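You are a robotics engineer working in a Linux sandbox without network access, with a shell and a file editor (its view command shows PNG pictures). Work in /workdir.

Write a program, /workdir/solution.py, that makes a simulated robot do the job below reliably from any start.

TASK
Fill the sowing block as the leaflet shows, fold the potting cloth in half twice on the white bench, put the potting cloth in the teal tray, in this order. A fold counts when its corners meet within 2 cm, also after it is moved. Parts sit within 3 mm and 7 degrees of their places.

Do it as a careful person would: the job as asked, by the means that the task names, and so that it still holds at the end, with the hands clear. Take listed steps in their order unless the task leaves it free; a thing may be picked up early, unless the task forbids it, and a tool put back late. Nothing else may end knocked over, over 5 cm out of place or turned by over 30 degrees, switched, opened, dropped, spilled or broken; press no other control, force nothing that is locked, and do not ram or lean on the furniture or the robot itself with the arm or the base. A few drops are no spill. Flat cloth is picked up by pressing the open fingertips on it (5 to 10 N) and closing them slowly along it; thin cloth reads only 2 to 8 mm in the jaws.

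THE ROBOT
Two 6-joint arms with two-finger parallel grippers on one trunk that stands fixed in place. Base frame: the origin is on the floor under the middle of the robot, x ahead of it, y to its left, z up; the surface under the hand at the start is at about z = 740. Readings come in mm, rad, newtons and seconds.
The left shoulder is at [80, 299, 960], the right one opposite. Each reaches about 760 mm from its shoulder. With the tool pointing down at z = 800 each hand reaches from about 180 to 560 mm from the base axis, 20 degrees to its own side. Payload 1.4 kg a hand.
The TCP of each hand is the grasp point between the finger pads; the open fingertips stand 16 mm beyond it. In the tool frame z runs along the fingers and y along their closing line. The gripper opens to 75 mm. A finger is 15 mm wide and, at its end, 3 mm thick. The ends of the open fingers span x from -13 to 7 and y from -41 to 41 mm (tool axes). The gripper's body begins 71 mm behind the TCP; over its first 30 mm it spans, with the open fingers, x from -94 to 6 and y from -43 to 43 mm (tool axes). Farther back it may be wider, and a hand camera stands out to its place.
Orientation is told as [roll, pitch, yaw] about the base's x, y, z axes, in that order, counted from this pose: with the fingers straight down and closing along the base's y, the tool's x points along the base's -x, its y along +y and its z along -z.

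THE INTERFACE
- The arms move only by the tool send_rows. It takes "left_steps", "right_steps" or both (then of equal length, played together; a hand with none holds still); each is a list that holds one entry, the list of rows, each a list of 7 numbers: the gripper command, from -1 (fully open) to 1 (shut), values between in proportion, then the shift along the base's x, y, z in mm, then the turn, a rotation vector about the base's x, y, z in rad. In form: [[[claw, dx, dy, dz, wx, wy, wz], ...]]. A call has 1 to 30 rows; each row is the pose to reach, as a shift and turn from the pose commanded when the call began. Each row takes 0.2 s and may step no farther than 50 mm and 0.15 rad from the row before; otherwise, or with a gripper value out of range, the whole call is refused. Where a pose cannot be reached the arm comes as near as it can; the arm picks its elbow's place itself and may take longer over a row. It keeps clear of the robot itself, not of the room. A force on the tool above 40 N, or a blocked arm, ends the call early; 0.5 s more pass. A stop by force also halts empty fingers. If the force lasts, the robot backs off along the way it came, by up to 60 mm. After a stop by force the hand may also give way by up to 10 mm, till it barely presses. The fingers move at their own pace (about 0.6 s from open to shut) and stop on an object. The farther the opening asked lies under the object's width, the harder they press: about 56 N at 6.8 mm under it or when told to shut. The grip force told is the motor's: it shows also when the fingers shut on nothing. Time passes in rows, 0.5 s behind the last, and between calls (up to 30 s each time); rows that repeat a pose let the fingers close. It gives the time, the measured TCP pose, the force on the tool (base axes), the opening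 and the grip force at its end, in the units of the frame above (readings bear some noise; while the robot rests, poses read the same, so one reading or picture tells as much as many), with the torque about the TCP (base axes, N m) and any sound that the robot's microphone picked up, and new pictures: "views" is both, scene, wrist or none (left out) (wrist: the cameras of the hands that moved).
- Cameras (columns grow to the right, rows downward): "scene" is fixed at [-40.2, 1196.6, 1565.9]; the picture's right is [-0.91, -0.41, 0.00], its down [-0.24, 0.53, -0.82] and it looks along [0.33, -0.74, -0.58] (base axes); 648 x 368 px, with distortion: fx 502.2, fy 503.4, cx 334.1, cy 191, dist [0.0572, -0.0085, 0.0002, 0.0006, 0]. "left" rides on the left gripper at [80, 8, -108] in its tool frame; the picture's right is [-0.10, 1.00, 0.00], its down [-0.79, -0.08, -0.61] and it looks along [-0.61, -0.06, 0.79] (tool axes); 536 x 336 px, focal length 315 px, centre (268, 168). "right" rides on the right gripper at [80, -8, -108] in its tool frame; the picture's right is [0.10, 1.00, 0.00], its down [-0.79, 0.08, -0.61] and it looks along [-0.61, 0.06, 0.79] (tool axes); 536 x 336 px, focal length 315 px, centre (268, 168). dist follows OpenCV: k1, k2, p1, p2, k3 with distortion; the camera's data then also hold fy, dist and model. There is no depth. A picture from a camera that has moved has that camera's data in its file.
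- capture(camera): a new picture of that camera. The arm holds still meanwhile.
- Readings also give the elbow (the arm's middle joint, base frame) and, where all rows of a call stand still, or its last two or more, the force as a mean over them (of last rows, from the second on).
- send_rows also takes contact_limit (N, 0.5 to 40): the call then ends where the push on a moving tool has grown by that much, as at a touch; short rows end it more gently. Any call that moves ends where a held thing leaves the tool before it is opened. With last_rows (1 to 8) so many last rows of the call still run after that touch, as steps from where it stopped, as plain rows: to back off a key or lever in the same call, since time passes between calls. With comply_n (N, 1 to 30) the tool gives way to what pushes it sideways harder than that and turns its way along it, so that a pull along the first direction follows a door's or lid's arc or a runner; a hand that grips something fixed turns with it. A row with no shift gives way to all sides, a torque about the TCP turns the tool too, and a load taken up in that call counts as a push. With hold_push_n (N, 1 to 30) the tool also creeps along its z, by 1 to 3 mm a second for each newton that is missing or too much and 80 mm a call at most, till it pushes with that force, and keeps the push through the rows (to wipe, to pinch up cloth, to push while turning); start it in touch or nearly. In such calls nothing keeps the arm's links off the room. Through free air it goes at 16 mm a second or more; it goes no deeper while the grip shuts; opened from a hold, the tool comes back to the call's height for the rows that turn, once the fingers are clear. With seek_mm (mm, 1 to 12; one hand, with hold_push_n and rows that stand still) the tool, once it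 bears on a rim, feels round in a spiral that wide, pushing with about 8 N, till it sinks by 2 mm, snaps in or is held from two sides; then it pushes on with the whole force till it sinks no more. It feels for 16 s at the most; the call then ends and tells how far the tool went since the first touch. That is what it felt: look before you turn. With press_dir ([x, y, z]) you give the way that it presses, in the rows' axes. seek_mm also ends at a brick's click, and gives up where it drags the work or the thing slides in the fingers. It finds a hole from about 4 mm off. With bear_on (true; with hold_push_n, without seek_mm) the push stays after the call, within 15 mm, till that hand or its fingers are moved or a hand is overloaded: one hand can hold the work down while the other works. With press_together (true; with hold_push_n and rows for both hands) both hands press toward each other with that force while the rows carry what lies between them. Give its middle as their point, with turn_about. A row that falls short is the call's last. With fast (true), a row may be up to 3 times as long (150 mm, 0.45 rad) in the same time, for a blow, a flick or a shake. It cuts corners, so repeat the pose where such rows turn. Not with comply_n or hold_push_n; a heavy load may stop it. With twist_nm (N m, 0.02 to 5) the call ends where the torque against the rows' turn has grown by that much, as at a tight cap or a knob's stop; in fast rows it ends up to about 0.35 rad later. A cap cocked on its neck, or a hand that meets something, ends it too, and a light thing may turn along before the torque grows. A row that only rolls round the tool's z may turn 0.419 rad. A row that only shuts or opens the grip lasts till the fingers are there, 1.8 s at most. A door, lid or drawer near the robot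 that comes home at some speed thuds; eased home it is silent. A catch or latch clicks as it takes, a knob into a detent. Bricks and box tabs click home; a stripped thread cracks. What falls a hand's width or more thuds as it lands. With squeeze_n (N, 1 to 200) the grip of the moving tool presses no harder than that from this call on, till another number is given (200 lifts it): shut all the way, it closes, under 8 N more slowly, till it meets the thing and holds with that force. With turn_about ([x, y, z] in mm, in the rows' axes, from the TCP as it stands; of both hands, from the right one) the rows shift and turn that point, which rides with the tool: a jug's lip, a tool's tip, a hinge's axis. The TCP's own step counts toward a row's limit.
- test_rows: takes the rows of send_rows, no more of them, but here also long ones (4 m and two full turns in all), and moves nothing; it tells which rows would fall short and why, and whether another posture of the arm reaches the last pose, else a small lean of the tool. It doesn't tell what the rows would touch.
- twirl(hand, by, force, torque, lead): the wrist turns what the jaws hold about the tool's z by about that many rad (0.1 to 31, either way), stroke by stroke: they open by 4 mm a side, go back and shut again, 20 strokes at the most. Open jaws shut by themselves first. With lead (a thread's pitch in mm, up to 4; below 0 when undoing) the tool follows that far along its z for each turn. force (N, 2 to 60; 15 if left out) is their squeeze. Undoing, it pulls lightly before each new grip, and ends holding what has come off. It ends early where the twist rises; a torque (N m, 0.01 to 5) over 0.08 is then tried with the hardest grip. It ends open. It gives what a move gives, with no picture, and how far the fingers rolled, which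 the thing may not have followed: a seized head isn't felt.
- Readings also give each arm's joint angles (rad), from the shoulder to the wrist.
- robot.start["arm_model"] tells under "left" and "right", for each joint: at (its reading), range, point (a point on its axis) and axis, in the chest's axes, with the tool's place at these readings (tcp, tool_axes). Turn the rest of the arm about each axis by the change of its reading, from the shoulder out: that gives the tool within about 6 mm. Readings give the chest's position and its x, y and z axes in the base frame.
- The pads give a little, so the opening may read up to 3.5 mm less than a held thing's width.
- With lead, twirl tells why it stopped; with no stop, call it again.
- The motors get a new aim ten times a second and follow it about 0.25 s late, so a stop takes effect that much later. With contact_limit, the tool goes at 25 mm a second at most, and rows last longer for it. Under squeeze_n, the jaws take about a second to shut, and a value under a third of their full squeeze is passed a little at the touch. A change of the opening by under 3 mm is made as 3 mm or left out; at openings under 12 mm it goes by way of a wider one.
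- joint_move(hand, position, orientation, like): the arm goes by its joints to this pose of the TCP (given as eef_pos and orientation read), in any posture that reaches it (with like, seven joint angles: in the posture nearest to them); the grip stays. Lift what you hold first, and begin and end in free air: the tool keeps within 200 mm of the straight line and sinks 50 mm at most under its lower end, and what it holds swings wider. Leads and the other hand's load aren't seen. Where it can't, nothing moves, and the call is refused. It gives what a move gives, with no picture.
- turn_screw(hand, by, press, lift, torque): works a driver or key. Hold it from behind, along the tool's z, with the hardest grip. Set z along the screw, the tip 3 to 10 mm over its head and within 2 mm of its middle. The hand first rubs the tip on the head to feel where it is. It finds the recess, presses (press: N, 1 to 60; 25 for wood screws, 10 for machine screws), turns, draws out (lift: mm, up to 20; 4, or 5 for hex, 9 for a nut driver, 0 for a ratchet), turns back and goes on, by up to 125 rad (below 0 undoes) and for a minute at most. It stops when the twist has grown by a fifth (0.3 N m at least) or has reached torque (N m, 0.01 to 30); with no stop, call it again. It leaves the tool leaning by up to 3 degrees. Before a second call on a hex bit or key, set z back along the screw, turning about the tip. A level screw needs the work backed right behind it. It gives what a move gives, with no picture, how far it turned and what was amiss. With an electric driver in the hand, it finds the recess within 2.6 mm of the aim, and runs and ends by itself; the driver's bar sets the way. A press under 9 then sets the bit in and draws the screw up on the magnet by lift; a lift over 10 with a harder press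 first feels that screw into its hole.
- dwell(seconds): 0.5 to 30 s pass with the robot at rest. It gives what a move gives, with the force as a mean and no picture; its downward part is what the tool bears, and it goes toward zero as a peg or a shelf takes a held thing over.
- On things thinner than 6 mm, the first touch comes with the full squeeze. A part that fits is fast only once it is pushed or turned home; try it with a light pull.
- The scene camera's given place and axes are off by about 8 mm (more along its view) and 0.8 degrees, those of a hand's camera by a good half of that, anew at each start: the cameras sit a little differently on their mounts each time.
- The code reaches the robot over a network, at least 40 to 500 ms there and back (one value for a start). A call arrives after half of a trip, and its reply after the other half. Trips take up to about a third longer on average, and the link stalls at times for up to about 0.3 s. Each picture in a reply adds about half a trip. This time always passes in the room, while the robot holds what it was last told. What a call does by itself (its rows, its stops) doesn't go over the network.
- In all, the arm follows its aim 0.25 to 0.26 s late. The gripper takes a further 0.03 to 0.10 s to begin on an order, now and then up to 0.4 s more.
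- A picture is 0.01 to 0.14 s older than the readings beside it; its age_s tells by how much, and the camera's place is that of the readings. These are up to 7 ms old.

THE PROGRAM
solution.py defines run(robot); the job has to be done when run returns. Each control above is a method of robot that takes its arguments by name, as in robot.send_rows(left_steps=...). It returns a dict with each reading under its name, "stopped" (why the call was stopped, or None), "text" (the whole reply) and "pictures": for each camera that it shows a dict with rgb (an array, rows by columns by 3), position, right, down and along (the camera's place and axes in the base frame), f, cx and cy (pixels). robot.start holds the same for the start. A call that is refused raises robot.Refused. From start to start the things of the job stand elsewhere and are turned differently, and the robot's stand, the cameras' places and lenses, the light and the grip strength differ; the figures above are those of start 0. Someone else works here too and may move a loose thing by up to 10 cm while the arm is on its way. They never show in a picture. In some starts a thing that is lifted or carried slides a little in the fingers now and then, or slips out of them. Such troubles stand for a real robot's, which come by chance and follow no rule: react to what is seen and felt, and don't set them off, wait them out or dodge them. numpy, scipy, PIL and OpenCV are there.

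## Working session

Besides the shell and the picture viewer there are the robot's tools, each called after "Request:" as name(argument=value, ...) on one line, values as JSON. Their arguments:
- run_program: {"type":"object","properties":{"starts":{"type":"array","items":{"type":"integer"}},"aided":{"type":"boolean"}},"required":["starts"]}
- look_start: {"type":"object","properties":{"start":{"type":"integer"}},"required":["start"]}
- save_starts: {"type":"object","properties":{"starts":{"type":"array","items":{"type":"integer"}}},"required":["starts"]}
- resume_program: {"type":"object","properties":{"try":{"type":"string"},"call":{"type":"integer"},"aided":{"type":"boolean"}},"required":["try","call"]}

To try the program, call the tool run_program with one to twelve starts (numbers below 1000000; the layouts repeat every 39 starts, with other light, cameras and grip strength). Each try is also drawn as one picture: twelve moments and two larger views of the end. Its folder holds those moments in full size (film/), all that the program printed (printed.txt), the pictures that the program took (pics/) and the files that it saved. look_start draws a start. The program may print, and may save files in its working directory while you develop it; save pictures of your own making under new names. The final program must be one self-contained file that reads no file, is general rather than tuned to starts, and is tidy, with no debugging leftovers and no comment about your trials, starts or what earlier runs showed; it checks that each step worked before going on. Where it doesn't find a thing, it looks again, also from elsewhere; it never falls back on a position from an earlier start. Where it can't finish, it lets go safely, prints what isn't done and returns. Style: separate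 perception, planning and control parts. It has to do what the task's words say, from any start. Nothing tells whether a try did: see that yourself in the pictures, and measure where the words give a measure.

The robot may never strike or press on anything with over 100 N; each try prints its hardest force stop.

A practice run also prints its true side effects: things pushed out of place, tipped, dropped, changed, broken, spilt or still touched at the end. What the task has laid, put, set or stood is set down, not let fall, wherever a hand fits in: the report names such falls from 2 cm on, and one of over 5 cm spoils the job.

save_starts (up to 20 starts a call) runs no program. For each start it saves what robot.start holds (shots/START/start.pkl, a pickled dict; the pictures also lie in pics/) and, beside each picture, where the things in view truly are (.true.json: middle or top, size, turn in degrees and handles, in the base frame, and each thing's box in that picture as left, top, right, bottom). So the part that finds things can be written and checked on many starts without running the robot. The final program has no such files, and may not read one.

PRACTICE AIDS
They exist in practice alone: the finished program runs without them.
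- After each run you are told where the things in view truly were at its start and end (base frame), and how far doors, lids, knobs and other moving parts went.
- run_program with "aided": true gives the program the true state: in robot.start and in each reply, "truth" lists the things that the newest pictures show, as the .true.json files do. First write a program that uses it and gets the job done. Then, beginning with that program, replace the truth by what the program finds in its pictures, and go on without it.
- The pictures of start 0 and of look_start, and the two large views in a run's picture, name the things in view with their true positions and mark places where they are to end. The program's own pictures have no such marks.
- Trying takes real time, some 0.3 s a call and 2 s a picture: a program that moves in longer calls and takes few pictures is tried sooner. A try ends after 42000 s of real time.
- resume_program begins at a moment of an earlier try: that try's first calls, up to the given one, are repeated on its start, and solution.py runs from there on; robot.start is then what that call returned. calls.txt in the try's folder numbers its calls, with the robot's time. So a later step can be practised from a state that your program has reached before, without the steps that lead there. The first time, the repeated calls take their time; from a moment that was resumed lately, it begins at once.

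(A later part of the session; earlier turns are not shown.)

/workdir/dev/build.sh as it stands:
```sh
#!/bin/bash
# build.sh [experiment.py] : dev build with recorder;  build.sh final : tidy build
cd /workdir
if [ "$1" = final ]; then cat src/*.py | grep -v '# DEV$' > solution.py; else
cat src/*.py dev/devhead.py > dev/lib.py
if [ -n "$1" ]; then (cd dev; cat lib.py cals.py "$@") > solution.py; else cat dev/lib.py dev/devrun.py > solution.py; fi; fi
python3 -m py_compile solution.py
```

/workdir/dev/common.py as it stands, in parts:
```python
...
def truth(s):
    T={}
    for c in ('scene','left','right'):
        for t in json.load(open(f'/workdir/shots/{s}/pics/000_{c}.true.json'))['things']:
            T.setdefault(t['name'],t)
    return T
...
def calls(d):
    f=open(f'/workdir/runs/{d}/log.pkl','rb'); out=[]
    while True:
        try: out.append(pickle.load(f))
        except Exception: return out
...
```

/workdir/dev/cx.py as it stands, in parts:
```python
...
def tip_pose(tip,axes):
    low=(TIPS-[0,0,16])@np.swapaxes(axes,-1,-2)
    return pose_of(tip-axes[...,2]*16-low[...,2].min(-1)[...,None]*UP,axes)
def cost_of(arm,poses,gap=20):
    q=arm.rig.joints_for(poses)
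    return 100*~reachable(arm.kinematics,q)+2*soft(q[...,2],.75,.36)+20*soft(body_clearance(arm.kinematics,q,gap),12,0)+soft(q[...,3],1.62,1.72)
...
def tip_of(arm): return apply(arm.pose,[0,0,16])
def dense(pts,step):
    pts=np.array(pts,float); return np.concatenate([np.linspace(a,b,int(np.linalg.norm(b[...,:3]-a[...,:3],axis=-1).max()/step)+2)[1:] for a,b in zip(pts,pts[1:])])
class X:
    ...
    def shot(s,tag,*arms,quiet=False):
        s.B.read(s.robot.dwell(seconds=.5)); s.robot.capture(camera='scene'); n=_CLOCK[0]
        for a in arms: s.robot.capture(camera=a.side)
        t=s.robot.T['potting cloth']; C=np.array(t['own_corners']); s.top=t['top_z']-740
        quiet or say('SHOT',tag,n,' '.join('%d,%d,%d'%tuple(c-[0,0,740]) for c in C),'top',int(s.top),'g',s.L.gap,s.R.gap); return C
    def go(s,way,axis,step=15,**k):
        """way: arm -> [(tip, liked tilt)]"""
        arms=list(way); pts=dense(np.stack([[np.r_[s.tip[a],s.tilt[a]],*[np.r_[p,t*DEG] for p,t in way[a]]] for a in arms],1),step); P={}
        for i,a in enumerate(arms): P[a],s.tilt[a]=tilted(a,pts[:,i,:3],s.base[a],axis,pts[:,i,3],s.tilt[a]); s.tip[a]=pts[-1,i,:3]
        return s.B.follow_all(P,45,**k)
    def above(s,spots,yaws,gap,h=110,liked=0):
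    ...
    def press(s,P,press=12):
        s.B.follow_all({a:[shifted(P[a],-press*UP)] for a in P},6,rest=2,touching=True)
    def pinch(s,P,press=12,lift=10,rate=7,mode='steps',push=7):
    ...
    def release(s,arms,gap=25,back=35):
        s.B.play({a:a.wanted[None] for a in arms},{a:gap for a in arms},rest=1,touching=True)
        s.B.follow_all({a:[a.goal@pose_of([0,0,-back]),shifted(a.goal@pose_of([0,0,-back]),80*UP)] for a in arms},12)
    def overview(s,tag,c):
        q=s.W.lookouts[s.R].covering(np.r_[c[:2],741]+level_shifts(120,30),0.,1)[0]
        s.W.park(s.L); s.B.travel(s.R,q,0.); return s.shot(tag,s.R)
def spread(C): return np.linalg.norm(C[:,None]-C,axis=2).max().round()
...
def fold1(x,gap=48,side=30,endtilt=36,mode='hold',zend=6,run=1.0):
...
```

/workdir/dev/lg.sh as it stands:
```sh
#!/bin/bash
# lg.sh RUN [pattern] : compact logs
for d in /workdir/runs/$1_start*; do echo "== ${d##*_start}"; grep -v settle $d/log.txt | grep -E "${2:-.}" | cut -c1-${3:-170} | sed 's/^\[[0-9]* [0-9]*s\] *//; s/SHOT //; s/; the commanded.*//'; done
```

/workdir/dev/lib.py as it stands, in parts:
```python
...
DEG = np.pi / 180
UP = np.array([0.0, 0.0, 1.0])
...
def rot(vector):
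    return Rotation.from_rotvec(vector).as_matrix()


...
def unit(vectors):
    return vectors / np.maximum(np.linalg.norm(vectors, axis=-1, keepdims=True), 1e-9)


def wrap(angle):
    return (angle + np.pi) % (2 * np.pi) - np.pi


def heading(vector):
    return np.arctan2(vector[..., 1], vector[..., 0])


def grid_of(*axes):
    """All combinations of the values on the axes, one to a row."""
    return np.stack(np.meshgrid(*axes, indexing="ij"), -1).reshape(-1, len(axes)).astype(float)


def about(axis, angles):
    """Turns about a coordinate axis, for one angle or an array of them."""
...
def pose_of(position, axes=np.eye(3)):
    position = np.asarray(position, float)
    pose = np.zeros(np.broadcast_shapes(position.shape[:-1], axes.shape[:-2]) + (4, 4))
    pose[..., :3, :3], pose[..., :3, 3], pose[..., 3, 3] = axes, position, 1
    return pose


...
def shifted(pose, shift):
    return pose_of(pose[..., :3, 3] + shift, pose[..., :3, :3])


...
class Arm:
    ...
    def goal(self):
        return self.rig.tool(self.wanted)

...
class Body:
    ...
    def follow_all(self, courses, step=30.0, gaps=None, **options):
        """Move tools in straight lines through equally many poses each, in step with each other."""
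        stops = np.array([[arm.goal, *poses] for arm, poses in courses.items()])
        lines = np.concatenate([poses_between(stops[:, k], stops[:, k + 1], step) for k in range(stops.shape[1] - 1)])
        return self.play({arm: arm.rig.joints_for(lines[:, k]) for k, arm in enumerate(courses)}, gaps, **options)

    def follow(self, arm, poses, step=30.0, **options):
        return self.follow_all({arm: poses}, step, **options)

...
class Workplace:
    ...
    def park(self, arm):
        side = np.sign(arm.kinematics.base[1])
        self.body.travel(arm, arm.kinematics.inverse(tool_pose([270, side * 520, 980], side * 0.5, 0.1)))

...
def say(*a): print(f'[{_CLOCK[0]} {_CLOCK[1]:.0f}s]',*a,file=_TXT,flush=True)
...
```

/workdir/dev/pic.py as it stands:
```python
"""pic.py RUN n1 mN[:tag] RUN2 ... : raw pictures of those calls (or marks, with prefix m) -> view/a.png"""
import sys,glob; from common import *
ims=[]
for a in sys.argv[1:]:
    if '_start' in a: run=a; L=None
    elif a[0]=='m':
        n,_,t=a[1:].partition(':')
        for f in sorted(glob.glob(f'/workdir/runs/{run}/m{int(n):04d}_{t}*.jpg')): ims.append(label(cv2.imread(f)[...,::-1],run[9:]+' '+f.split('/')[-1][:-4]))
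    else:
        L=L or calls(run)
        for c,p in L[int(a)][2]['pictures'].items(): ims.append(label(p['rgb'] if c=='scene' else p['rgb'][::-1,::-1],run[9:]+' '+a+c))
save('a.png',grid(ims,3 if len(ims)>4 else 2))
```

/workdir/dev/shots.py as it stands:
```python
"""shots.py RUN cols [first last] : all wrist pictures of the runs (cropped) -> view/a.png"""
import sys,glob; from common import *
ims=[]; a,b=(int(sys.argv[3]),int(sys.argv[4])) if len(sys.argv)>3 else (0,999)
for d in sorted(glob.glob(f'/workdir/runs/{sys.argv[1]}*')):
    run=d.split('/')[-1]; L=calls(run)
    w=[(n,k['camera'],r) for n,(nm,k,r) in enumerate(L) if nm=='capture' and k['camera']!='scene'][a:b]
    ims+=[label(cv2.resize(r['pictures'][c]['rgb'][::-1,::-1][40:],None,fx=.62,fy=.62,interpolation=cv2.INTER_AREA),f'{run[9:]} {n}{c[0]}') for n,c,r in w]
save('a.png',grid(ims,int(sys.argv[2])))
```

```bash
cd /workdir && cat >> dev/cx.py <<'E'
def flat(C): return C*[1,1,0]+741*UP
def spin(x,c,turn,to,press=8,gap=75,arm=None,along=0.0):
    """one hand, open fingers pressed on the cloth"""
    a=arm or x.R; x.W.park(x.L if a is x.R else x.R); yaw=along
    P=x.above({a:c},{a:yaw},gap)[a]; x.press({a:P},press); f=a.force[2]
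    way=[pose_of(c+(to-c)*s-press*UP,about(2,turn*s))@pose_of(-c)@P for s in np.linspace(0,1,19)[1:]]
    say('  spin f',f,'cost',cost_of(a,np.array(way),gap).max().round(1))
    x.B.follow(a,way,8,rest=1,touching=True); x.B.follow(a,[shifted(a.goal,110*UP)],15); return x.shot('spun',a)
def spin2(x,c,ey,turn,to,press=8,half=105):
    L,R=x.L,x.R; sg={L:1,R:-1}; P=x.above({a:c+sg[a]*ey*half for a in sg},{L:heading(ey)-150*DEG,R:heading(ey)-120*DEG},0,liked=20); x.press(P,press)
    W={a:[pose_of(c+(to-c)*s-press*UP,about(2,turn*s))@pose_of(-c)@P[a] for s in np.linspace(0,1,19)[1:]] for a in sg}
    say('  spin2 cost',[cost_of(a,np.array(W[a]),0).max().round(1) for a in sg])
    x.B.follow_all(W,8,rest=1,touching=True); x.B.follow_all({a:[shifted(a.goal,110*UP)] for a in sg},15); return x.shot('spun',R)
def pairs(C): return np.linalg.norm(C[[0,1]]-C[[3,2]],axis=1).round()
def fold2b(x,C,gap=70,half=55,tau=30,endtilt=36,mode='hold',theta=0,to=None):
    L,R=x.L,x.R; sg={L:1,R:-1}; C=flat(C); ex=-unit(C[0]+C[3]-C[1]-C[2]); ey=np.cross(UP,ex); c=C.mean(0)-ey*84
    P=x.above({a:c+sg[a]*ey*half for a in sg},{a:heading(-sg[a]*ey) for a in sg},gap,liked=tau); x.pinch(P,mode=mode)
    C=x.shot('pinched2',L,R); say('   legs',[round((C[i]-c)@ex) for i in range(4)])
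    ell=162-gap/2; x.go({a:[(c+sg[a]*ey*half+(ell+30)*UP,0)] for a in sg},-ey); x.shot('hang2',R)
    edge=x.robot.T['white bench']['top'][0]-345; end=np.array([max(edge+65,300),c[1],741]) if to is None else np.r_[to,741]
    turn=theta*DEG-heading(ex); fx=about(2,turn)@ex; fy=np.cross(UP,fx); top=c+(ell+30)*UP; goal=end+fx*(ell+15)+(ell+30)*UP
    x.B.follow_all({a:[pose_of(top+(goal-top)*s,about(2,turn*s))@pose_of(-top)@a.goal for s in np.linspace(0,1,7)[1:]] for a in sg},12)
    for a in sg: x.base[a]=about(2,turn)@x.base[a]; x.tip[a]=goal+sg[a]*fy*half
    at=lambda pts:{a:[(end+fx*px+sg[a]*fy*half+pz*UP,t) for px,pz,t in pts] for a in sg}
    x.go(at([(ell-25,ell-15,8),(15,28,endtilt),(0,9,endtilt)]),-fy); C=x.shot('laid2',L,R); say('RESULT2 held',spread(C)); x.frame=(end,fx,fy); return C
TV=grid_of(np.arange(-56,57,7)*DEG,np.arange(-56,57,7)*DEG,[0]); TV=TV[np.linalg.norm(TV,axis=1)<57*DEG]
def kite(x,tail,high=42,inset=80):
    """the right hand holds a corner of the packet; tail is the way from it to the packet's middle"""
    R=x.R; t=x.robot.T['teal tray']; mid=np.r_[t['top'][:2],741]; g=flat(tip_of(R)); yaw=[v for k,v in t.items() if k.startswith(('yaw','turn'))][0]*DEG
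    d=about(2,yaw+45*DEG+np.arange(4)*90*DEG)[...,0]; d=d[(d@unit(unit(mid-g)-.3*tail)).argmax()]
    pts=dense([g,g+high*UP-tail*15,mid-d*215+high*UP,mid+d*(inset-30)+high*UP,mid+d*inset+12*UP],10); say('  kite d',round(heading(d)/DEG),'from',round(heading(-tail)/DEG),pts[[0,-1],:2].round().tolist())
    rear=g+tail*140; yaws=[]
    for p in flat(pts): rear=p+unit(rear-p)*140; yaws.append(wrap(heading(rear-p)-heading(tail)))
    axes=rot(TV)@(about(2,np.array(yaws))@R.goal[:3,:3])[:,None]; poses=tip_pose(pts[:,None],axes)
    cost=np.linalg.norm(TV,axis=1)+cost_of(R,poses,8)+50*(axes[...,2,2]>-.62); ch=np.linalg.norm(TV[:,None]-TV,axis=2); ch=.5*ch+30*(ch>10*DEG)
    tot=cost[0]+ch[np.linalg.norm(TV,axis=1).argmin()]; back=[]
    for c in cost[1:]: m=tot[None]+ch; back.append(m.argmin(1)); tot=m.min(1)+c
    k=[tot.argmin()]
    for b in back[::-1]: k.append(b[k[-1]])
    k=k[::-1]; P=poses[np.arange(len(pts)),k]; say('  kite cost',round(tot.min(),1),'tilt',(TV[k[-1]]/DEG).round(),'yaw',round(yaws[-1]/DEG))
    for i,part in enumerate(np.array_split(P,4)): x.B.follow(R,part,12); x.shot(f'kite{i}',R)
    x.release([R],18); C=x.overview('tray',mid); say('RESULT3',spread(C))
E
cat > dev/x6.py <<'E'
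V={6:('one',dict(),dict(theta=30)),16:('two',dict(),dict(theta=30,gap=62)),30:('one',dict(press=4,gap=60),dict(theta=20,tau=28,half=60)),12:('one',dict(press=12),dict(theta=30,gap=75)),
   13:('two',dict(press=5),dict(theta=20,mode='steps'))}
def run(robot):
    x=X(robot); v=V[x.W.number]; say(v)
    try:
        C=flat(fold1(x)); ey=unit(C[0]+C[3]-C[1]-C[2]); ex=np.cross(ey,UP); c=C.mean(0)-ex*84; edge=x.robot.T['white bench']['top'][0]-345
        to=np.array([max(edge+165,380),-60,741]); turn=90*DEG-heading(ex)
        C=spin(x,c,turn,to,along=heading(ex)-10*DEG,**v[1]) if v[0]=='one' else spin2(x,c,ey,turn,to,**v[1]); say('RESULT spin',pairs(C),round(heading(C[0]-C[1])/DEG))
        C=fold2b(x,C,**v[2]); x.release([x.L]); x.shot('left off',x.L); x.W.park(x.L); end,fx,fy=x.frame; kite(x,unit(fx+fy))
    except Exception: say('FAILED',traceback.format_exc()[-200:]); x.overview('end',np.array([430,-50]))
E
cd dev; python3 -c "
from common import *
print(truth(6)['teal tray'])"; ./build.sh cx.py x6.py
```

```text
{'name': 'teal tray', 'top': [467.0, -382.0, 744.0], 'size': [214.0, 234.0], 'yaw': -116.0}
```

Request:
run_program(starts=[6,16,30,12,13], aided=true)

```text
start 6: the program ran to its end; ended at 99 s after 71 calls; force stops 0; side effects: potting cloth is still touched; picture: runs/029_start6/film.png
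truly, at the start (base frame, mm): sowing block middle [507.0, 291.0, 754.0], turned 82.0 degrees; red seed tube middle [374.0, 280.0, 769.0], turned -150.0 degrees; yellow seed tube middle [202.0, 419.0, 769.0], turned -90.0 degrees; blue seed tube middle [238.0, 252.0, 769.0], turned 122.0 degrees; green seed tube middle [447.0, 540.0, 769.0], turned 35.0 degrees; purple seed tube middle [292.0, 488.0, 769.0], turned -60.0 degrees; soil tamper middle [458.0, 467.0, 775.0], turned 24.0 degrees; dust blower middle [205.0, 484.0, 782.0], turned 3.0 degrees; leaf brush middle [390.0, 346.0, 781.0], turned -120.0 degrees; dropper bottle middle [319.0, 289.0, 780.0], turned 119.0 degrees; seedling dibber middle [331.0, 183.0, 784.0], turned -120.0 degrees; potting cloth middle [368.0, -44.0, 741.0], its own corners [[191.0, 123.0, 742.0], [193.0, -200.0, 741.0], [536.0, -204.0, 741.0], [534.0, 119.0, 741.0]], 100% lying open; white bench top [498.0, 0.0, 740.0], turned -90.0 degrees; teal tray top [467.0, -382.0, 744.0], turned -116.0 degrees
truly, at the end (base frame, mm): sowing block middle [507.0, 291.0, 754.0], turned 82.0 degrees; red seed tube middle [374.0, 280.0, 769.0], turned -150.0 degrees; yellow seed tube middle [202.0, 419.0, 769.0], turned -90.0 degrees; blue seed tube middle [238.0, 252.0, 769.0], turned 122.0 degrees; green seed tube middle [447.0, 540.0, 769.0], turned 35.0 degrees; purple seed tube middle [292.0, 488.0, 769.0], turned -60.0 degrees; soil tamper middle [458.0, 467.0, 775.0], turned 24.0 degrees; dust blower middle [205.0, 484.0, 782.0], turned 3.0 degrees; leaf brush middle [390.0, 346.0, 781.0], turned -120.0 degrees; dropper bottle middle [319.0, 289.0, 780.0], turned 119.0 degrees; seedling dibber middle [331.0, 183.0, 784.0], turned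 -120.0 degrees; potting cloth middle [479.0, -212.0, 844.0], its own corners [[502.0, -172.0, 741.0], [505.0, -177.0, 744.0], [498.0, -165.0, 744.0], [472.0, -175.0, 755.0]], 11% lying open; white bench top [498.0, 0.0, 740.0], turned -90.0 degrees; teal tray top [467.0, -382.0, 744.0], turned -116.0 degrees; teal tray middle [467.0, -382.0, 752.0], turned -116.0 degrees; potted blunt-leaved haworthia middle [778.0, -340.0, 778.0], turned -95.0 degrees

start 16: the program ran to its end; ended at 90 s after 75 calls; force stops 0; side effects: none; picture: runs/029_start16/film.png
truly, at the start (base frame, mm): sowing block middle [499.0, 247.0, 754.0], turned -96.0 degrees; red seed tube middle [197.0, 170.0, 769.0], turned -68.0 degrees; yellow seed tube middle [308.0, 392.0, 769.0], turned 50.0 degrees; blue seed tube middle [356.0, 390.0, 769.0], turned -172.0 degrees; green seed tube middle [210.0, 452.0, 769.0], turned -107.0 degrees; purple seed tube middle [184.0, 294.0, 769.0], turned -54.0 degrees; soil tamper middle [307.0, 143.0, 775.0], turned 129.0 degrees; dust blower middle [359.0, 301.0, 782.0], turned -43.0 degrees; leaf brush middle [221.0, 356.0, 781.0], turned 102.0 degrees; dropper bottle middle [277.0, 293.0, 780.0], turned -9.0 degrees; seedling dibber middle [312.0, 219.0, 784.0], turned -116.0 degrees; potting cloth middle [379.0, -95.0, 741.0], its own corners [[187.0, 54.0, 742.0], [221.0, -268.0, 741.0], [562.0, -238.0, 741.0], [528.0, 84.0, 741.0]], 100% lying open; white bench top [498.0, -50.0, 740.0], turned -90.0 degrees; teal tray top [497.0, -458.0, 744.0], turned -101.0 degrees
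truly, at the end (base frame, mm): sowing block middle [499.0, 247.0, 754.0], turned -96.0 degrees; red seed tube middle [197.0, 170.0, 769.0], turned -68.0 degrees; yellow seed tube middle [308.0, 392.0, 769.0], turned 50.0 degrees; blue seed tube middle [356.0, 390.0, 769.0], turned -172.0 degrees; green seed tube middle [210.0, 452.0, 769.0], turned -107.0 degrees; purple seed tube middle [184.0, 294.0, 769.0], turned -54.0 degrees; soil tamper middle [307.0, 143.0, 775.0], turned 129.0 degrees; dust blower middle [359.0, 301.0, 782.0], turned -43.0 degrees; leaf brush middle [221.0, 356.0, 781.0], turned 102.0 degrees; dropper bottle middle [277.0, 293.0, 780.0], turned -9.0 degrees; seedling dibber middle [312.0, 219.0, 784.0], turned -116.0 degrees; potting cloth middle [389.0, -93.0, 748.0], its own corners [[367.0, 83.0, 741.0], [503.0, -209.0, 741.0], [514.0, -213.0, 741.0], [373.0, 75.0, 742.0]], 41% lying open; white bench top [498.0, -50.0, 740.0], turned -90.0 degrees; teal tray top [497.0, -458.0, 744.0], turned -101.0 degrees; teal tray middle [497.0, -458.0, 752.0], turned -101.0 degrees

start 30: the program ran to its end; ended at 93 s after 65 calls; force stops 0; side effects: none; picture: runs/029_start30/film.png
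truly, at the start (base frame, mm): sowing block middle [552.0, 238.0, 754.0], turned -86.0 degrees; red seed tube middle [283.0, 139.0, 769.0], turned -175.0 degrees; yellow seed tube middle [307.0, 356.0, 769.0], turned -33.0 degrees; blue seed tube middle [349.0, 302.0, 769.0], turned -23.0 degrees; green seed tube middle [221.0, 277.0, 769.0], turned -140.0 degrees; purple seed tube middle [436.0, 447.0, 769.0], turned 103.0 degrees; soil tamper middle [375.0, 125.0, 775.0], turned -121.0 degrees; dust blower middle [440.0, 375.0, 782.0], turned -112.0 degrees; leaf brush middle [372.0, 508.0, 781.0], turned -68.0 degrees; dropper bottle middle [287.0, 218.0, 780.0], turned -93.0 degrees; seedling dibber middle [404.0, 199.0, 784.0], turned 92.0 degrees; potting cloth middle [474.0, -86.0, 741.0], its own corners [[271.0, 48.0, 742.0], [330.0, -271.0, 741.0], [667.0, -215.0, 741.0], [609.0, 104.0, 741.0]], 100% lying open; white bench top [548.0, -50.0, 740.0], turned -90.0 degrees; teal tray top [526.0, -365.0, 744.0], turned -91.0 degrees
truly, at the end (base frame, mm): sowing block middle [552.0, 238.0, 754.0], turned -86.0 degrees; red seed tube middle [283.0, 139.0, 769.0], turned -175.0 degrees; yellow seed tube middle [307.0, 356.0, 769.0], turned -33.0 degrees; green seed tube middle [221.0, 277.0, 769.0], turned -140.0 degrees; purple seed tube middle [436.0, 447.0, 769.0], turned 103.0 degrees; soil tamper middle [375.0, 125.0, 775.0], turned -121.0 degrees; dust blower middle [440.0, 375.0, 782.0], turned -112.0 degrees; leaf brush middle [372.0, 508.0, 781.0], turned -68.0 degrees; dropper bottle middle [287.0, 218.0, 780.0], turned -93.0 degrees; potting cloth middle [388.0, -67.0, 749.0], its own corners [[343.0, 84.0, 741.0], [350.0, -163.0, 741.0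], [515.0, -157.0, 741.0], [330.0, 89.0, 741.0]], 39% lying open; white bench top [548.0, -50.0, 740.0], turned -90.0 degrees; teal tray top [503.0, -323.0, 744.0], turned -98.0 degrees; teal tray middle [503.0, -323.0, 752.0], turned -98.0 degrees

start 12: the program ran to its end; ended at 131 s after 88 calls; force stops 0; side effects: potting cloth is still touched; picture: runs/029_start12/film.png
truly, at the start (base frame, mm): sowing block middle [676.0, 299.0, 754.0], turned -73.0 degrees; red seed tube middle [481.0, 439.0, 769.0], turned 110.0 degrees; yellow seed tube middle [379.0, 232.0, 769.0], turned 161.0 degrees; blue seed tube middle [474.0, 162.0, 769.0], turned 109.0 degrees; green seed tube middle [332.0, 110.0, 769.0], turned 102.0 degrees; purple seed tube middle [336.0, 291.0, 769.0], turned 71.0 degrees; soil tamper middle [529.0, 166.0, 775.0], turned 84.0 degrees; dust blower middle [478.0, 251.0, 782.0], turned -126.0 degrees; leaf brush middle [537.0, 346.0, 781.0], turned -121.0 degrees; dropper bottle middle [431.0, 111.0, 780.0], turned -172.0 degrees; seedling dibber middle [367.0, 346.0, 784.0], turned 129.0 degrees; potting cloth middle [532.0, -103.0, 741.0], its own corners [[341.0, 47.0, 742.0], [373.0, -275.0, 741.0], [714.0, -247.0, 741.0], [682.0, 75.0, 741.0]], 100% lying open; white bench top [648.0, -50.0, 740.0], turned -90.0 degrees; teal tray top [624.0, -404.0, 744.0], turned -89.0 degrees
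truly, at the end (base frame, mm): sowing block middle [676.0, 299.0, 754.0], turned -73.0 degrees; red seed tube middle [481.0, 439.0, 769.0], turned 110.0 degrees; yellow seed tube middle [379.0, 232.0, 769.0], turned 161.0 degrees; blue seed tube middle [474.0, 162.0, 769.0], turned 109.0 degrees; green seed tube middle [332.0, 110.0, 769.0], turned 102.0 degrees; purple seed tube middle [336.0, 291.0, 769.0], turned 71.0 degrees; soil tamper middle [529.0, 166.0, 775.0], turned 84.0 degrees; dust blower middle [478.0, 251.0, 782.0], turned -126.0 degrees; leaf brush middle [537.0, 346.0, 781.0], turned -121.0 degrees; dropper bottle middle [431.0, 111.0, 780.0], turned -172.0 degrees; seedling dibber middle [367.0, 346.0, 784.0], turned 129.0 degrees; potting cloth middle [486.0, -223.0, 843.0], its own corners [[515.0, -249.0, 741.0], [523.0, -194.0, 743.0], [544.0, -172.0, 749.0], [484.0, -196.0, 741.0]], 13% lying open; white bench top [648.0, -50.0, 740.0], turned -90.0 degrees; teal tray top [624.0, -404.0, 744.0], turned -89.0 degrees; teal tray middle [624.0, -404.0, 752.0], turned -89.0 degrees; black point tile middle [351.0, 856.0, 766.0], turned -90.0 degrees

start 13: the program ran to its end; ended at 143 s after 73 calls; force stops 1, the hardest at 40 N; side effects: potting cloth is still touched; picture: runs/029_start13/film.png
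truly, at the start (base frame, mm): sowing block middle [623.0, 280.0, 754.0], turned -88.0 degrees; red seed tube middle [672.0, 474.0, 769.0], turned 107.0 degrees; yellow seed tube middle [474.0, 239.0, 769.0], turned 177.0 degrees; blue seed tube middle [526.0, 207.0, 769.0], turned 41.0 degrees; green seed tube middle [496.0, 316.0, 769.0], turned -158.0 degrees; purple seed tube middle [453.0, 480.0, 769.0], turned 36.0 degrees; soil tamper middle [341.0, 192.0, 775.0], turned -159.0 degrees; dust blower middle [434.0, 379.0, 782.0], turned -24.0 degrees; leaf brush middle [400.0, 163.0, 781.0], turned -118.0 degrees; dropper bottle middle [465.0, 160.0, 780.0], turned 138.0 degrees; seedling dibber middle [386.0, 468.0, 784.0], turned -163.0 degrees; potting cloth middle [562.0, -51.0, 741.0], its own corners [[371.0, 99.0, 742.0], [403.0, -223.0, 741.0], [744.0, -195.0, 741.0], [712.0, 127.0, 741.0]], 100% lying open; white bench top [648.0, 0.0, 740.0], turned -90.0 degrees; teal tray top [611.0, -352.0, 744.0], turned -95.0 degrees
truly, at the end (base frame, mm): sowing block middle [623.0, 280.0, 754.0], turned -88.0 degrees; red seed tube middle [672.0, 474.0, 769.0], turned 107.0 degrees; yellow seed tube middle [441.0, 263.0, 752.0], turned 32.0 degrees; blue seed tube middle [539.0, 294.0, 752.0], turned -164.0 degrees; green seed tube middle [463.0, 344.0, 752.0], turned 64.0 degrees; purple seed tube middle [444.0, 488.0, 769.0], turned 14.0 degrees; soil tamper middle [341.0, 192.0, 775.0], turned -159.0 degrees; dust blower middle [434.0, 379.0, 782.0], turned -23.0 degrees; leaf brush middle [400.0, 163.0, 781.0], turned -118.0 degrees; dropper bottle middle [403.0, 215.0, 754.0], turned 23.0 degrees; potting cloth middle [302.0, 495.0, 851.0],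 its own corners [[208.0, 467.0, 963.0], [336.0, 485.0, 741.0], [331.0, 508.0, 741.0], [235.0, 457.0, 969.0]], 17% lying open; white bench top [648.0, 0.0, 740.0], turned -90.0 degrees; teal tray top [611.0, -352.0, 744.0], turned -95.0 degrees; teal tray middle [611.0, -352.0, 752.0], turned -95.0 degrees
```

```bash
cd /workdir/dev; ./lg.sh 029 'RESULT|legs|pinch f|spin|kite|FAILED|Failure|STOP|tilts|lean'; python3 shots.py 029 5 5 20
```

```text
== 12
lean left 20 0.3
pinch f [6. 5.] off [[0, -2, 1], [1, -1, 2]] gap [2.3, 2.1] [2.3, 2.1]
legs [-144, -148, 152, 153]
RESULT1 [-23.   6.  -3.   8.]
spin f 7.0 cost 1.0
RESULT spin [4. 9.] 171
lean left 28 0.0
lean right 28 0.0
STOP stopped in row 9 (left hand): the held thing left the tool
pinch f [5. 8.] off [[2, -3, 3], [3, 3, 2]] gap [3.9, 3.4] [3.9, 3.4]
legs [-129, 132, 135, -123]
STOP None about the tool's z of: [1.571, -2.618] right joints allow a turn about the tool's z of: [0.0, -0.349] chest position: [-0.1, 0.2, 960.2] chest axes: [
tilts right [16, 16, 12, 12, 12, 12, 16, 20, 20, 24, 28, 32, 36, 36, 36] cost 31.2
RESULT2 held 39.0
FAILED eal tray']; mid=np.r_[t['top'][:2],741]; g=flat(tip_of(R)); yaw=[v for k,v in t.items() if k.startswith(('yaw','turn'))][0]*DEG
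== 13
lean left 8 0.2
pinch f [5. 6.] off [[0, -1, 0], [1, 0, 2]] gap [2.4, 2.1] [2.4, 2.1]
legs [-144, -145, 155, 154]
RESULT1 [-28.   7. -33.   7.]
lean left 20 0.0
lean right 20 0.0
spin2 cost [np.float64(0.0), np.float64(1.7)]
STOP None n about the tool's z of: [0.0, -0.524] right joints allow a turn about the tool's z of: [0.0, -1.396] chest position: [-0.1, 0.2, 960.1] chest axes: [[
RESULT spin [29. 70.] 169
lean left 28 0.0
lean right 28 0.0
STOP None urn about the tool's z of: [2.967, 0.0] right joints allow a turn about the tool's z of: [1.571, 0.0] chest position: [-0.1, 0.2, 960.1] chest axes: [[
STOP None joints allow a turn about the tool's z of: [1.92, 0.0] the left forearm leant on something, up to 5 N chest position: [-0.1, 0.2, 960.1] chest axes: [[
STOP None 46] right_elbow: [234.9, -241.9, 1166.8] left joints allow a turn about the tool's z of: [2.793, 0.0] chest position: [-0.1, 0.2, 960.1] chest axes: [[
STOP None 46] right_elbow: [234.9, -241.9, 1166.8] left joints allow a turn about the tool's z of: [2.793, 0.0] chest position: [-0.1, 0.2, 960.1] chest axes: [[
STOP None 46] right_elbow: [234.9, -241.9, 1166.8] left joints allow a turn about the tool's z of: [2.793, 0.0] chest position: [-0.1, 0.2, 960.1] chest axes: [[
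STOP None 46] right_elbow: [234.9, -241.9, 1166.8] left joints allow a turn about the tool's z of: [2.793, 0.0] chest position: [-0.1, 0.2, 960.1] chest axes: [[
STOP None 46] right_elbow: [234.9, -241.9, 1166.8] left joints allow a turn about the tool's z of: [2.793, 0.0] chest position: [-0.1, 0.2, 960.1] chest axes: [[
STOP None 46] right_elbow: [234.9, -241.9, 1166.8] left joints allow a turn about the tool's z of: [2.793, 0.0] chest position: [-0.1, 0.2, 960.1] chest axes: [[
STOP None her arm; short by 5.0 mm and 0.017 rad) right joints allow a turn about the tool's z of: [3.142, 0.0] chest position: [-0.1, 0.2, 960.1] chest axes: [
STOP None her arm; short by 6.0 mm and 0.017 rad) right joints allow a turn about the tool's z of: [3.142, 0.0] chest position: [-0.1, 0.2, 960.1] chest axes: [
STOP None her arm; short by 6.0 mm and 0.017 rad) right joints allow a turn about the tool's z of: [3.142, 0.0] chest position: [-0.1, 0.2, 960.1] chest axes: [
STOP None her arm; short by 6.0 mm and 0.017 rad) right joints allow a turn about the tool's z of: [3.142, 0.0] chest position: [-0.1, 0.2, 960.1] chest axes: [
STOP None her arm; short by 6.0 mm and 0.017 rad) right joints allow a turn about the tool's z of: [3.142, 0.0] chest position: [-0.1, 0.2, 960.1] chest axes: [
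STOP stopped in row 20 (right hand): the force on the tool passed its limit at 40 N (the readings are from after the stop)
pinch f [ 1. -0.] off [[-15, 22, 2], [3, 7, 3]] gap [2.3, 0.0] [2.2, 0.0]
FAILED in pinch
    if not all(a.gap>.7 for a in P): s.shot('missed',*P); raise Failure('missed')
<run_path>.Failure: missed
== 16
STOP None out the tool's z of: [1.396, -2.793] right joints allow a turn about the tool's z of: [3.142, -1.047] chest position: [0.1, -0.1, 959.9] chest axes: [[1.
pinch f [ 6. 10.] off [[1, -1, 2], [1, -1, 0]] gap [2.4, 2.2] [2.4, 2.2]
legs [-148, -152, 152, 151]
STOP None urn about the tool's z of: [0.524, 0.0] right joints allow a turn about the tool's z of: [0.873, 0.0] chest position: [0.1, -0.1, 959.9] chest axes: [[
STOP None urn about the tool's z of: [0.349, 0.0] right joints allow a turn about the tool's z of: [0.873, 0.0] chest position: [0.1, -0.1, 959.9] chest axes: [[
RESULT1 [-1.  9. -1.  9.]
lean left 20 0.0
lean right 20 0.0
STOP None  about the tool's z of: [0.524, -0.349] right joints allow a turn about the tool's z of: [0.698, 0.0] chest position: [0.1, -0.1, 959.9] chest axes: [[
spin2 cost [np.float64(20.0), np.float64(0.0)]
STOP None ol's z of: [2.618, 0.0] right joints allow a turn about the tool's z of: [1.92, -2.269] chest position: [-0.2, 0.0, 959.9] chest axes: [[1.0, 0.0, 0.00
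RESULT spin [ 9. 11.] 115
lean left -20 0.9
lean right 16 0.2
STOP stopped in row 4 (left hand): the arm was blocked (arm near the other arm)
STOP None ol's z of: [0.0, -1.92] right joints allow a turn about the tool's z of: [1.745, 0.0] chest position: [0.1, -0.1, 959.9] chest axes: [[1.0, 0.0, 0.0], 
STOP None  [116.2, -266.1, 1219.9] left joints allow a turn about the tool's z of: [0.0, -1.92] chest position: [0.1, -0.1, 959.9] chest axes: [[1.0, 0.0, 0.0], 
STOP None  [116.2, -266.1, 1219.9] left joints allow a turn about the tool's z of: [0.0, -1.92] chest position: [0.1, -0.1, 959.9] chest axes: [[1.0, 0.0, 0.0], 
STOP None  [116.2, -266.1, 1219.9] left joints allow a turn about the tool's z of: [0.0, -1.92] chest position: [0.1, -0.1, 959.9] chest axes: [[1.0, 0.0, 0.0], 
STOP None  [116.2, -266.1, 1219.9] left joints allow a turn about the tool's z of: [0.0, -1.92] chest position: [0.1, -0.1, 959.9] chest axes: [[1.0, 0.0, 0.0], 
STOP None  [116.2, -266.1, 1219.9] left joints allow a turn about the tool's z of: [0.0, -1.92] chest position: [0.1, -0.1, 959.9] chest axes: [[1.0, 0.0, 0.0], 
STOP None  [116.2, -266.1, 1219.9] left joints allow a turn about the tool's z of: [0.0, -1.92] chest position: [0.1, -0.1, 959.9] chest axes: [[1.0, 0.0, 0.0], 
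STOP None y 5.0 mm and 0.017 rad) right joints allow a turn about the tool's z of: [1.745, 0.0] chest position: [0.1, -0.1, 959.9] chest axes: [[1.0, 0.0, 0.0], 
STOP None y 5.0 mm and 0.017 rad) right joints allow a turn about the tool's z of: [1.745, 0.0] chest position: [0.1, -0.1, 959.9] chest axes: [[1.0, 0.0, 0.0], 
STOP None y 5.0 mm and 0.017 rad) right joints allow a turn about the tool's z of: [1.745, 0.0] chest position: [0.1, -0.1, 959.9] chest axes: [[1.0, 0.0, 0.0], 
STOP None y 5.0 mm and 0.017 rad) right joints allow a turn about the tool's z of: [1.745, 0.0] chest position: [0.1, -0.1, 959.9] chest axes: [[1.0, 0.0, 0.0], 
STOP None y 5.0 mm and 0.017 rad) right joints allow a turn about the tool's z of: [1.745, 0.0] chest position: [0.1, -0.1, 959.9] chest axes: [[1.0, 0.0, 0.0], 
STOP None y 5.0 mm and 0.017 rad) right joints allow a turn about the tool's z of: [1.745, 0.0] chest position: [0.1, -0.1, 959.9] chest axes: [[1.0, 0.0, 0.0], 
STOP stopped in row 2 (left hand): the arm was blocked (arm near the other arm)
STOP None l's z of: [0.0, -2.094] right joints allow a turn about the tool's z of: [1.745, 0.0] chest position: [0.1, -0.1, 959.9] chest axes: [[1.0, 0.0, 0.0], 
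pinch f [-1. -0.] off [[-101, 91, 92], [47, -22, 106]] gap [0.0, 0.0] [0.0, 0.0]
FAILED in pinch
    if not all(a.gap>.7 for a in P): s.shot('missed',*P); raise Failure('missed')
<run_path>.Failure: missed
== 30
lean left 4 0.1
pinch f [7. 6.] off [[0, 0, 1], [2, -1, 1]] gap [2.3, 2.0] [2.3, 2.0]
legs [-142, -134, 158, 156]
RESULT1 [   5.  -14. -144.   24.]
spin f 4.0 cost 0.0
RESULT spin [ 14. 165.] 92
lean left 16 0.2
lean right -8 0.6
STOP None  about the tool's z of: [0.349, -0.175] right joints allow a turn about the tool's z of: [1.745, 0.0] chest position: [-0.2, 0.1, 960.1] chest axes: [[
STOP None urn about the tool's z of: [0.175, 0.0] right joints allow a turn about the tool's z of: [1.745, 0.0] chest position: [-0.2, 0.1, 960.1] chest axes: [[
STOP None 74] right_elbow: [150.2, -213.1, 1201.9] left joints allow a turn about the tool's z of: [0.175, 0.0] chest position: [-0.2, 0.1, 960.1] chest axes: [[
STOP None 74] right_elbow: [150.2, -213.1, 1201.9] left joints allow a turn about the tool's z of: [0.175, 0.0] chest position: [-0.2, 0.1, 960.1] chest axes: [[
STOP None 74] right_elbow: [150.2, -213.1, 1201.9] left joints allow a turn about the tool's z of: [0.175, 0.0] chest position: [-0.2, 0.1, 960.1] chest axes: [[
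STOP None 74] right_elbow: [150.2, -213.1, 1201.9] left joints allow a turn about the tool's z of: [0.175, 0.0] chest position: [-0.2, 0.1, 960.1] chest axes: [[
STOP None 74] right_elbow: [150.2, -213.1, 1201.9] left joints allow a turn about the tool's z of: [0.175, 0.0] chest position: [-0.2, 0.1, 960.1] chest axes: [[
STOP None 74] right_elbow: [150.2, -213.1, 1201.9] left joints allow a turn about the tool's z of: [0.175, 0.0] chest position: [-0.2, 0.1, 960.1] chest axes: [[
STOP None other arm; short by 4.0 mm and 0.0 rad) right joints allow a turn about the tool's z of: [1.745, 0.0] chest position: [-0.2, 0.1, 960.1] chest axes: [[
STOP None other arm; short by 4.0 mm and 0.0 rad) right joints allow a turn about the tool's z of: [1.745, 0.0] chest position: [-0.2, 0.1, 960.1] chest axes: [[
STOP None other arm; short by 5.0 mm and 0.0 rad) right joints allow a turn about the tool's z of: [1.745, 0.0] chest position: [-0.2, 0.1, 960.1] chest axes: [[
STOP None other arm; short by 4.0 mm and 0.0 rad) right joints allow a turn about the tool's z of: [1.745, 0.0] chest position: [-0.2, 0.1, 960.1] chest axes: [[
STOP None other arm; short by 5.0 mm and 0.0 rad) right joints allow a turn about the tool's z of: [1.745, 0.0] chest position: [-0.2, 0.1, 960.1] chest axes: [[
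STOP None other arm; short by 5.0 mm and 0.0 rad) right joints allow a turn about the tool's z of: [1.745, 0.0] chest position: [-0.2, 0.1, 960.1] chest axes: [[
STOP stopped in row 2 (left hand): the arm was blocked (arm near the other arm)
STOP stopped in row 1 (left hand): the arm was blocked (arm near the other arm)
pinch f [-1. -1.] off [[66, 111, 135], [-1, 2, 106]] gap [0.0, 0.0] [0.0, 0.0]
FAILED in pinch
    if not all(a.gap>.7 for a in P): s.shot('missed',*P); raise Failure('missed')
<run_path>.Failure: missed
== 6
pinch f [ 8. 10.] off [[0, 1, 1], [0, 1, 1]] gap [2.2, 2.0] [2.2, 2.0]
legs [-146, -152, 152, 153]
STOP None  about the tool's z of: [0.349, -0.175] right joints allow a turn about the tool's z of: [0.698, 0.0] chest position: [0.1, -0.0, 960.1] chest axes: [[
STOP None urn about the tool's z of: [0.175, 0.0] right joints allow a turn about the tool's z of: [0.698, 0.0] chest position: [0.1, -0.0, 960.1] chest axes: [[
RESULT1 [-1.  6. -8.  4.]
STOP None .75] right_elbow: [93.9, -257.9, 1222.0] left joints allow a turn about the tool's z of: [0.175, 0.0] chest position: [0.1, -0.0, 960.1] chest axes: [[
spin f 5.3 cost 0.0
RESULT spin [6. 9.] 174
lean left 28 0.0
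lean right 28 0.0
STOP stopped in row 9 (right hand): the held thing left the tool
pinch f [ 8. 10.] off [[3, -2, 3], [3, 4, 1]] gap [3.4, 2.8] [3.4, 2.8]
legs [-133, 149, 132, -122]
RESULT2 held 34.0
FAILED eal tray']; mid=np.r_[t['top'][:2],741]; g=flat(tip_of(R)); yaw=[v for k,v in t.items() if k.startswith(('yaw','turn'))][0]*DEG
```

View /workdir/view/a.png

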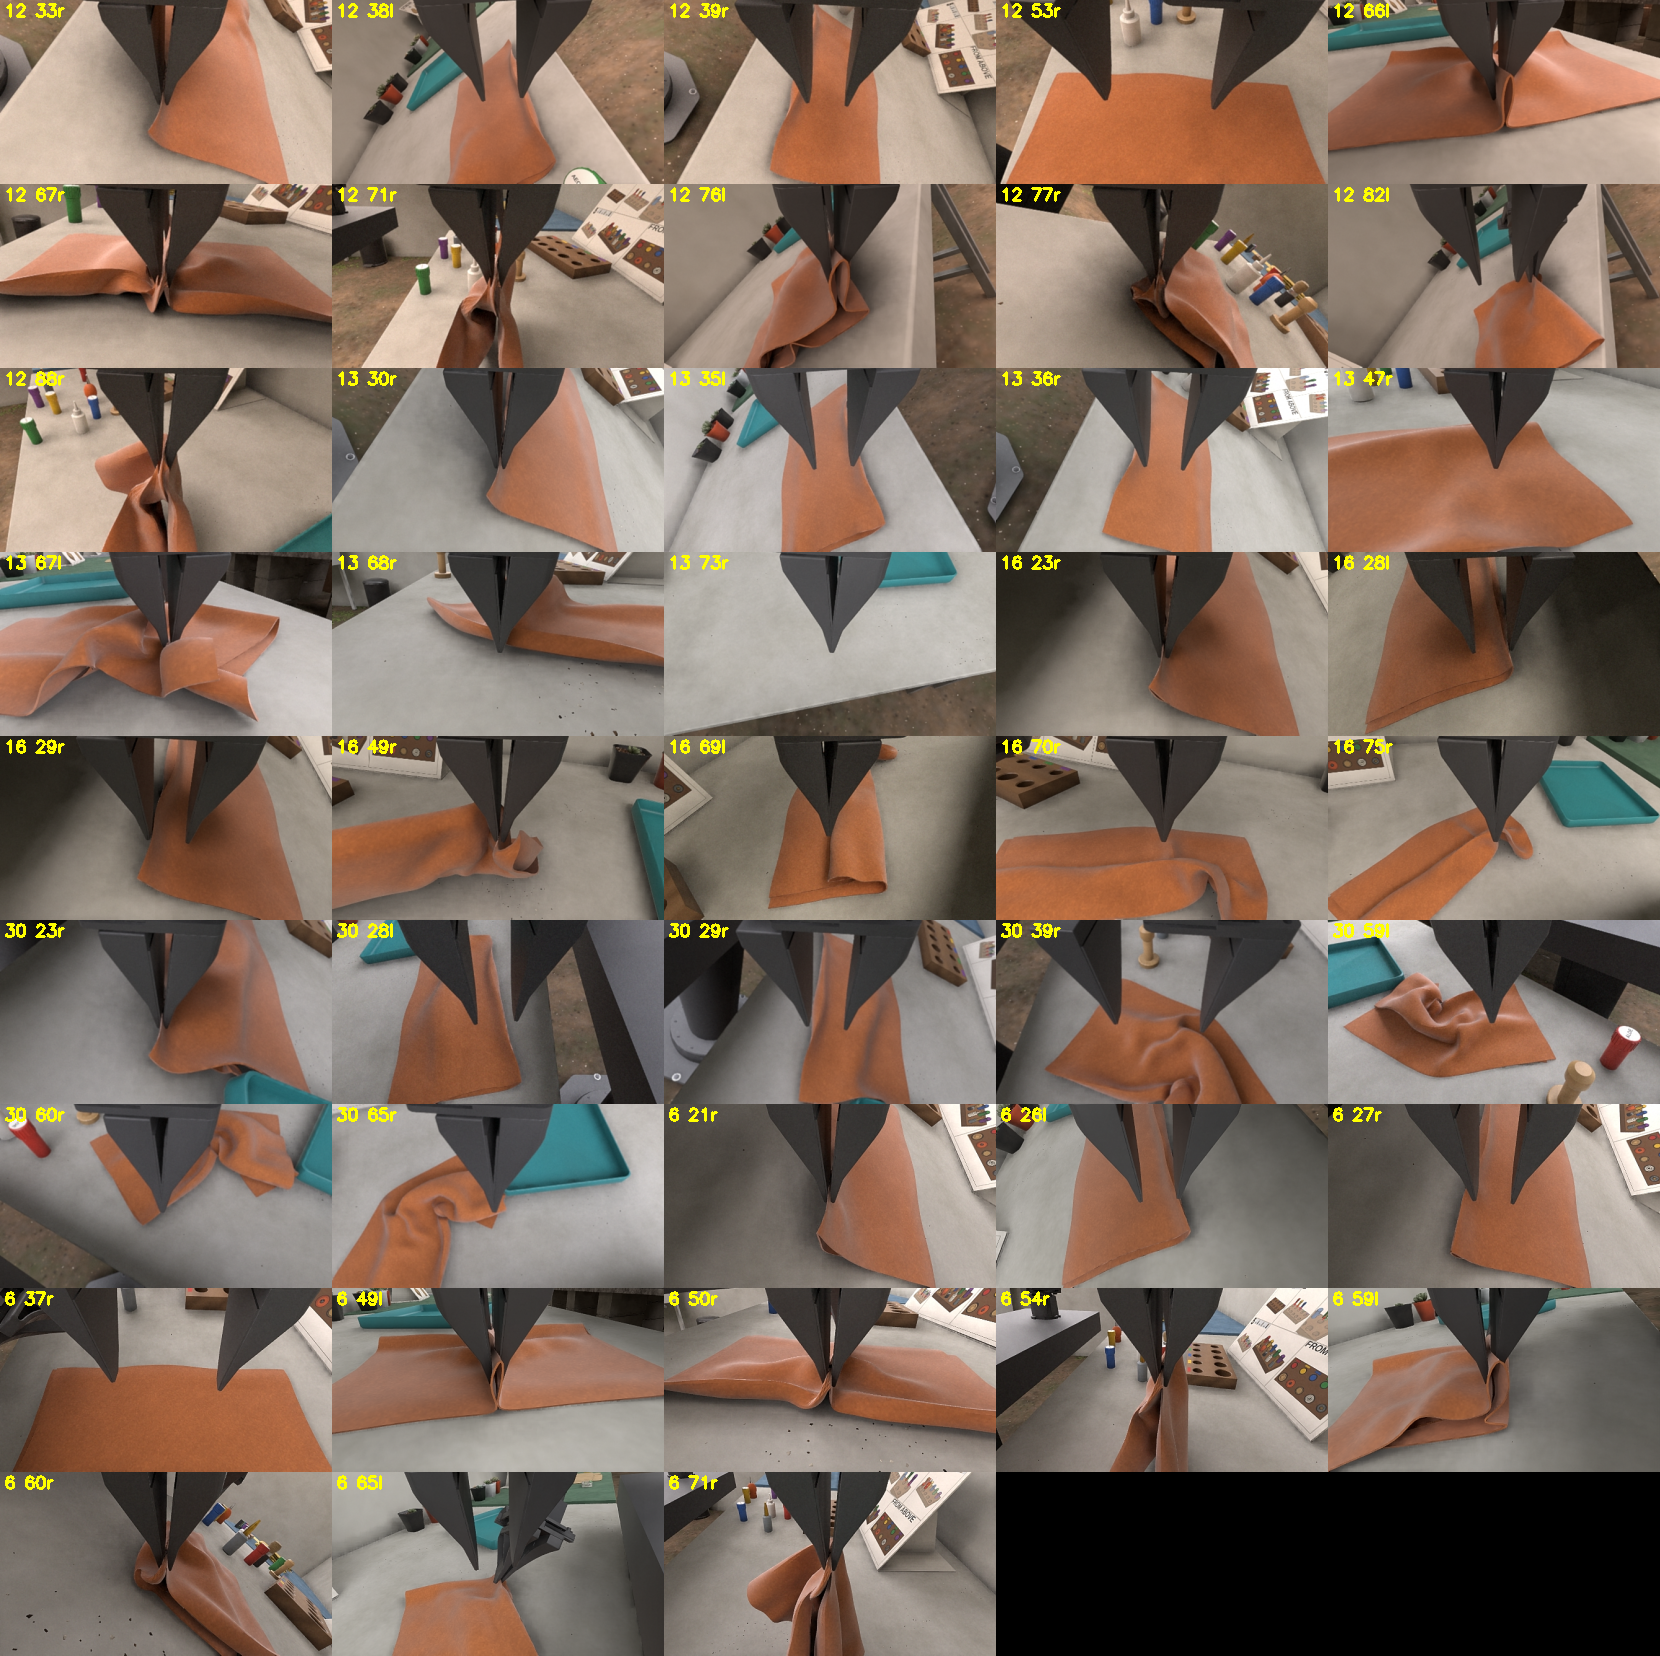

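```bash
cd /workdir/dev; python3 -c "
from common import *
import re
for run in ('029_start6','029_start16','029_start12','029_start30'):
  seen=set()
  for n,(nm,k,r) in enumerate(calls(run)):
    if nm=='send_rows' and 'out of reach' in r['text']:
        for l in r['text'].split('\n'):
            if 'out of reach' in l:
                key=re.sub(r'[0-9.]+','',l)
                if key not in seen: seen.add(key); print(run,n,l[:260])
print([l[:90] for l in calls('029_start6')[19][2]['text'].split('\n')])
"; ./lg.sh 029 'pinched2|hang2|laid2|spun' | head -22; python3 pic.py 029_start6 49 50 54 60 029_start12 67 71
```

```text
029_start6 17 right hand out of reach, approached as far as the arm can: row 14 (row 14: the arm would meet the other arm; short by 9.0 mm and 0.0 rad)
029_start6 28 left hand out of reach, approached as far as the arm can: row 1 (row 1: the arm would meet the other arm; short by 30.0 mm and 0.122 rad)
029_start16 3 left hand out of reach, approached as far as the arm can: row 12 (row 12: the arm would meet the other arm; short by 16.0 mm and 0.052 rad)
029_start16 25 right hand out of reach, approached as far as the arm can: row 1 (row 1: the arm would meet the other arm; short by 13.0 mm and 0.0 rad)
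029_start16 45 left hand out of reach, approached as far as the arm can: row 13 (row 13: the arm would meet the robot's body; short by 5.0 mm and 0.07 rad)
029_start12 72 right hand out of reach, approached as far as the arm can: row 12 (row 12: joint 4 at its end (1 is at the shoulder); short by 5.0 mm and 0.052 rad)
029_start30 40 left hand out of reach, approached as far as the arm can: row 23 (row 23: the arm would meet the other arm; short by 15.0 mm and 0.052 rad)
029_start30 48 right hand out of reach, approached as far as the arm can: row 1 (row 1: the arm would meet the other arm; short by 4.0 mm and 0.0 rad)
['taken']
== 12
spun 52 322,50,1 634,-1,1 643,1,3 325,49,3 top 17 g 25.4 75.0
pinched2 65 351,29,1 611,0,1 614,4,3 357,28,3 top 36 g 3.9 3.4
hang2 70 444,-1,1 489,10,12 494,19,15 440,6,18 top 175 g 3.9 3.4
laid2 75 441,50,1 444,63,2 440,73,2 410,48,2 top 42 g 3.8 3.2
== 13
spun 46 315,17,1 629,-44,2 643,25,1 323,45,1 top 19 g 0.0 0.0
== 16
spun 48 365,87,1 500,-206,2 510,-209,5 371,80,2 top 106 g 1.9 1.9
== 30
spun 38 343,84,1 350,-163,1 515,-157,1 330,89,1 top 42 g 25.4 60.1
== 6
spun 36 225,43,1 546,9,1 551,17,2 231,44,2 top 17 g 25.2 75.0
pinched2 48 256,43,1 535,-2,1 520,19,1 267,42,2 top 34 g 3.4 2.8
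hang2 53 374,12,1 376,12,3 398,26,24 376,16,20 top 180 g 3.4 2.8
laid2 58 373,71,1 375,73,3 362,90,1 344,61,1 top 44 g 3.2 2.7
```

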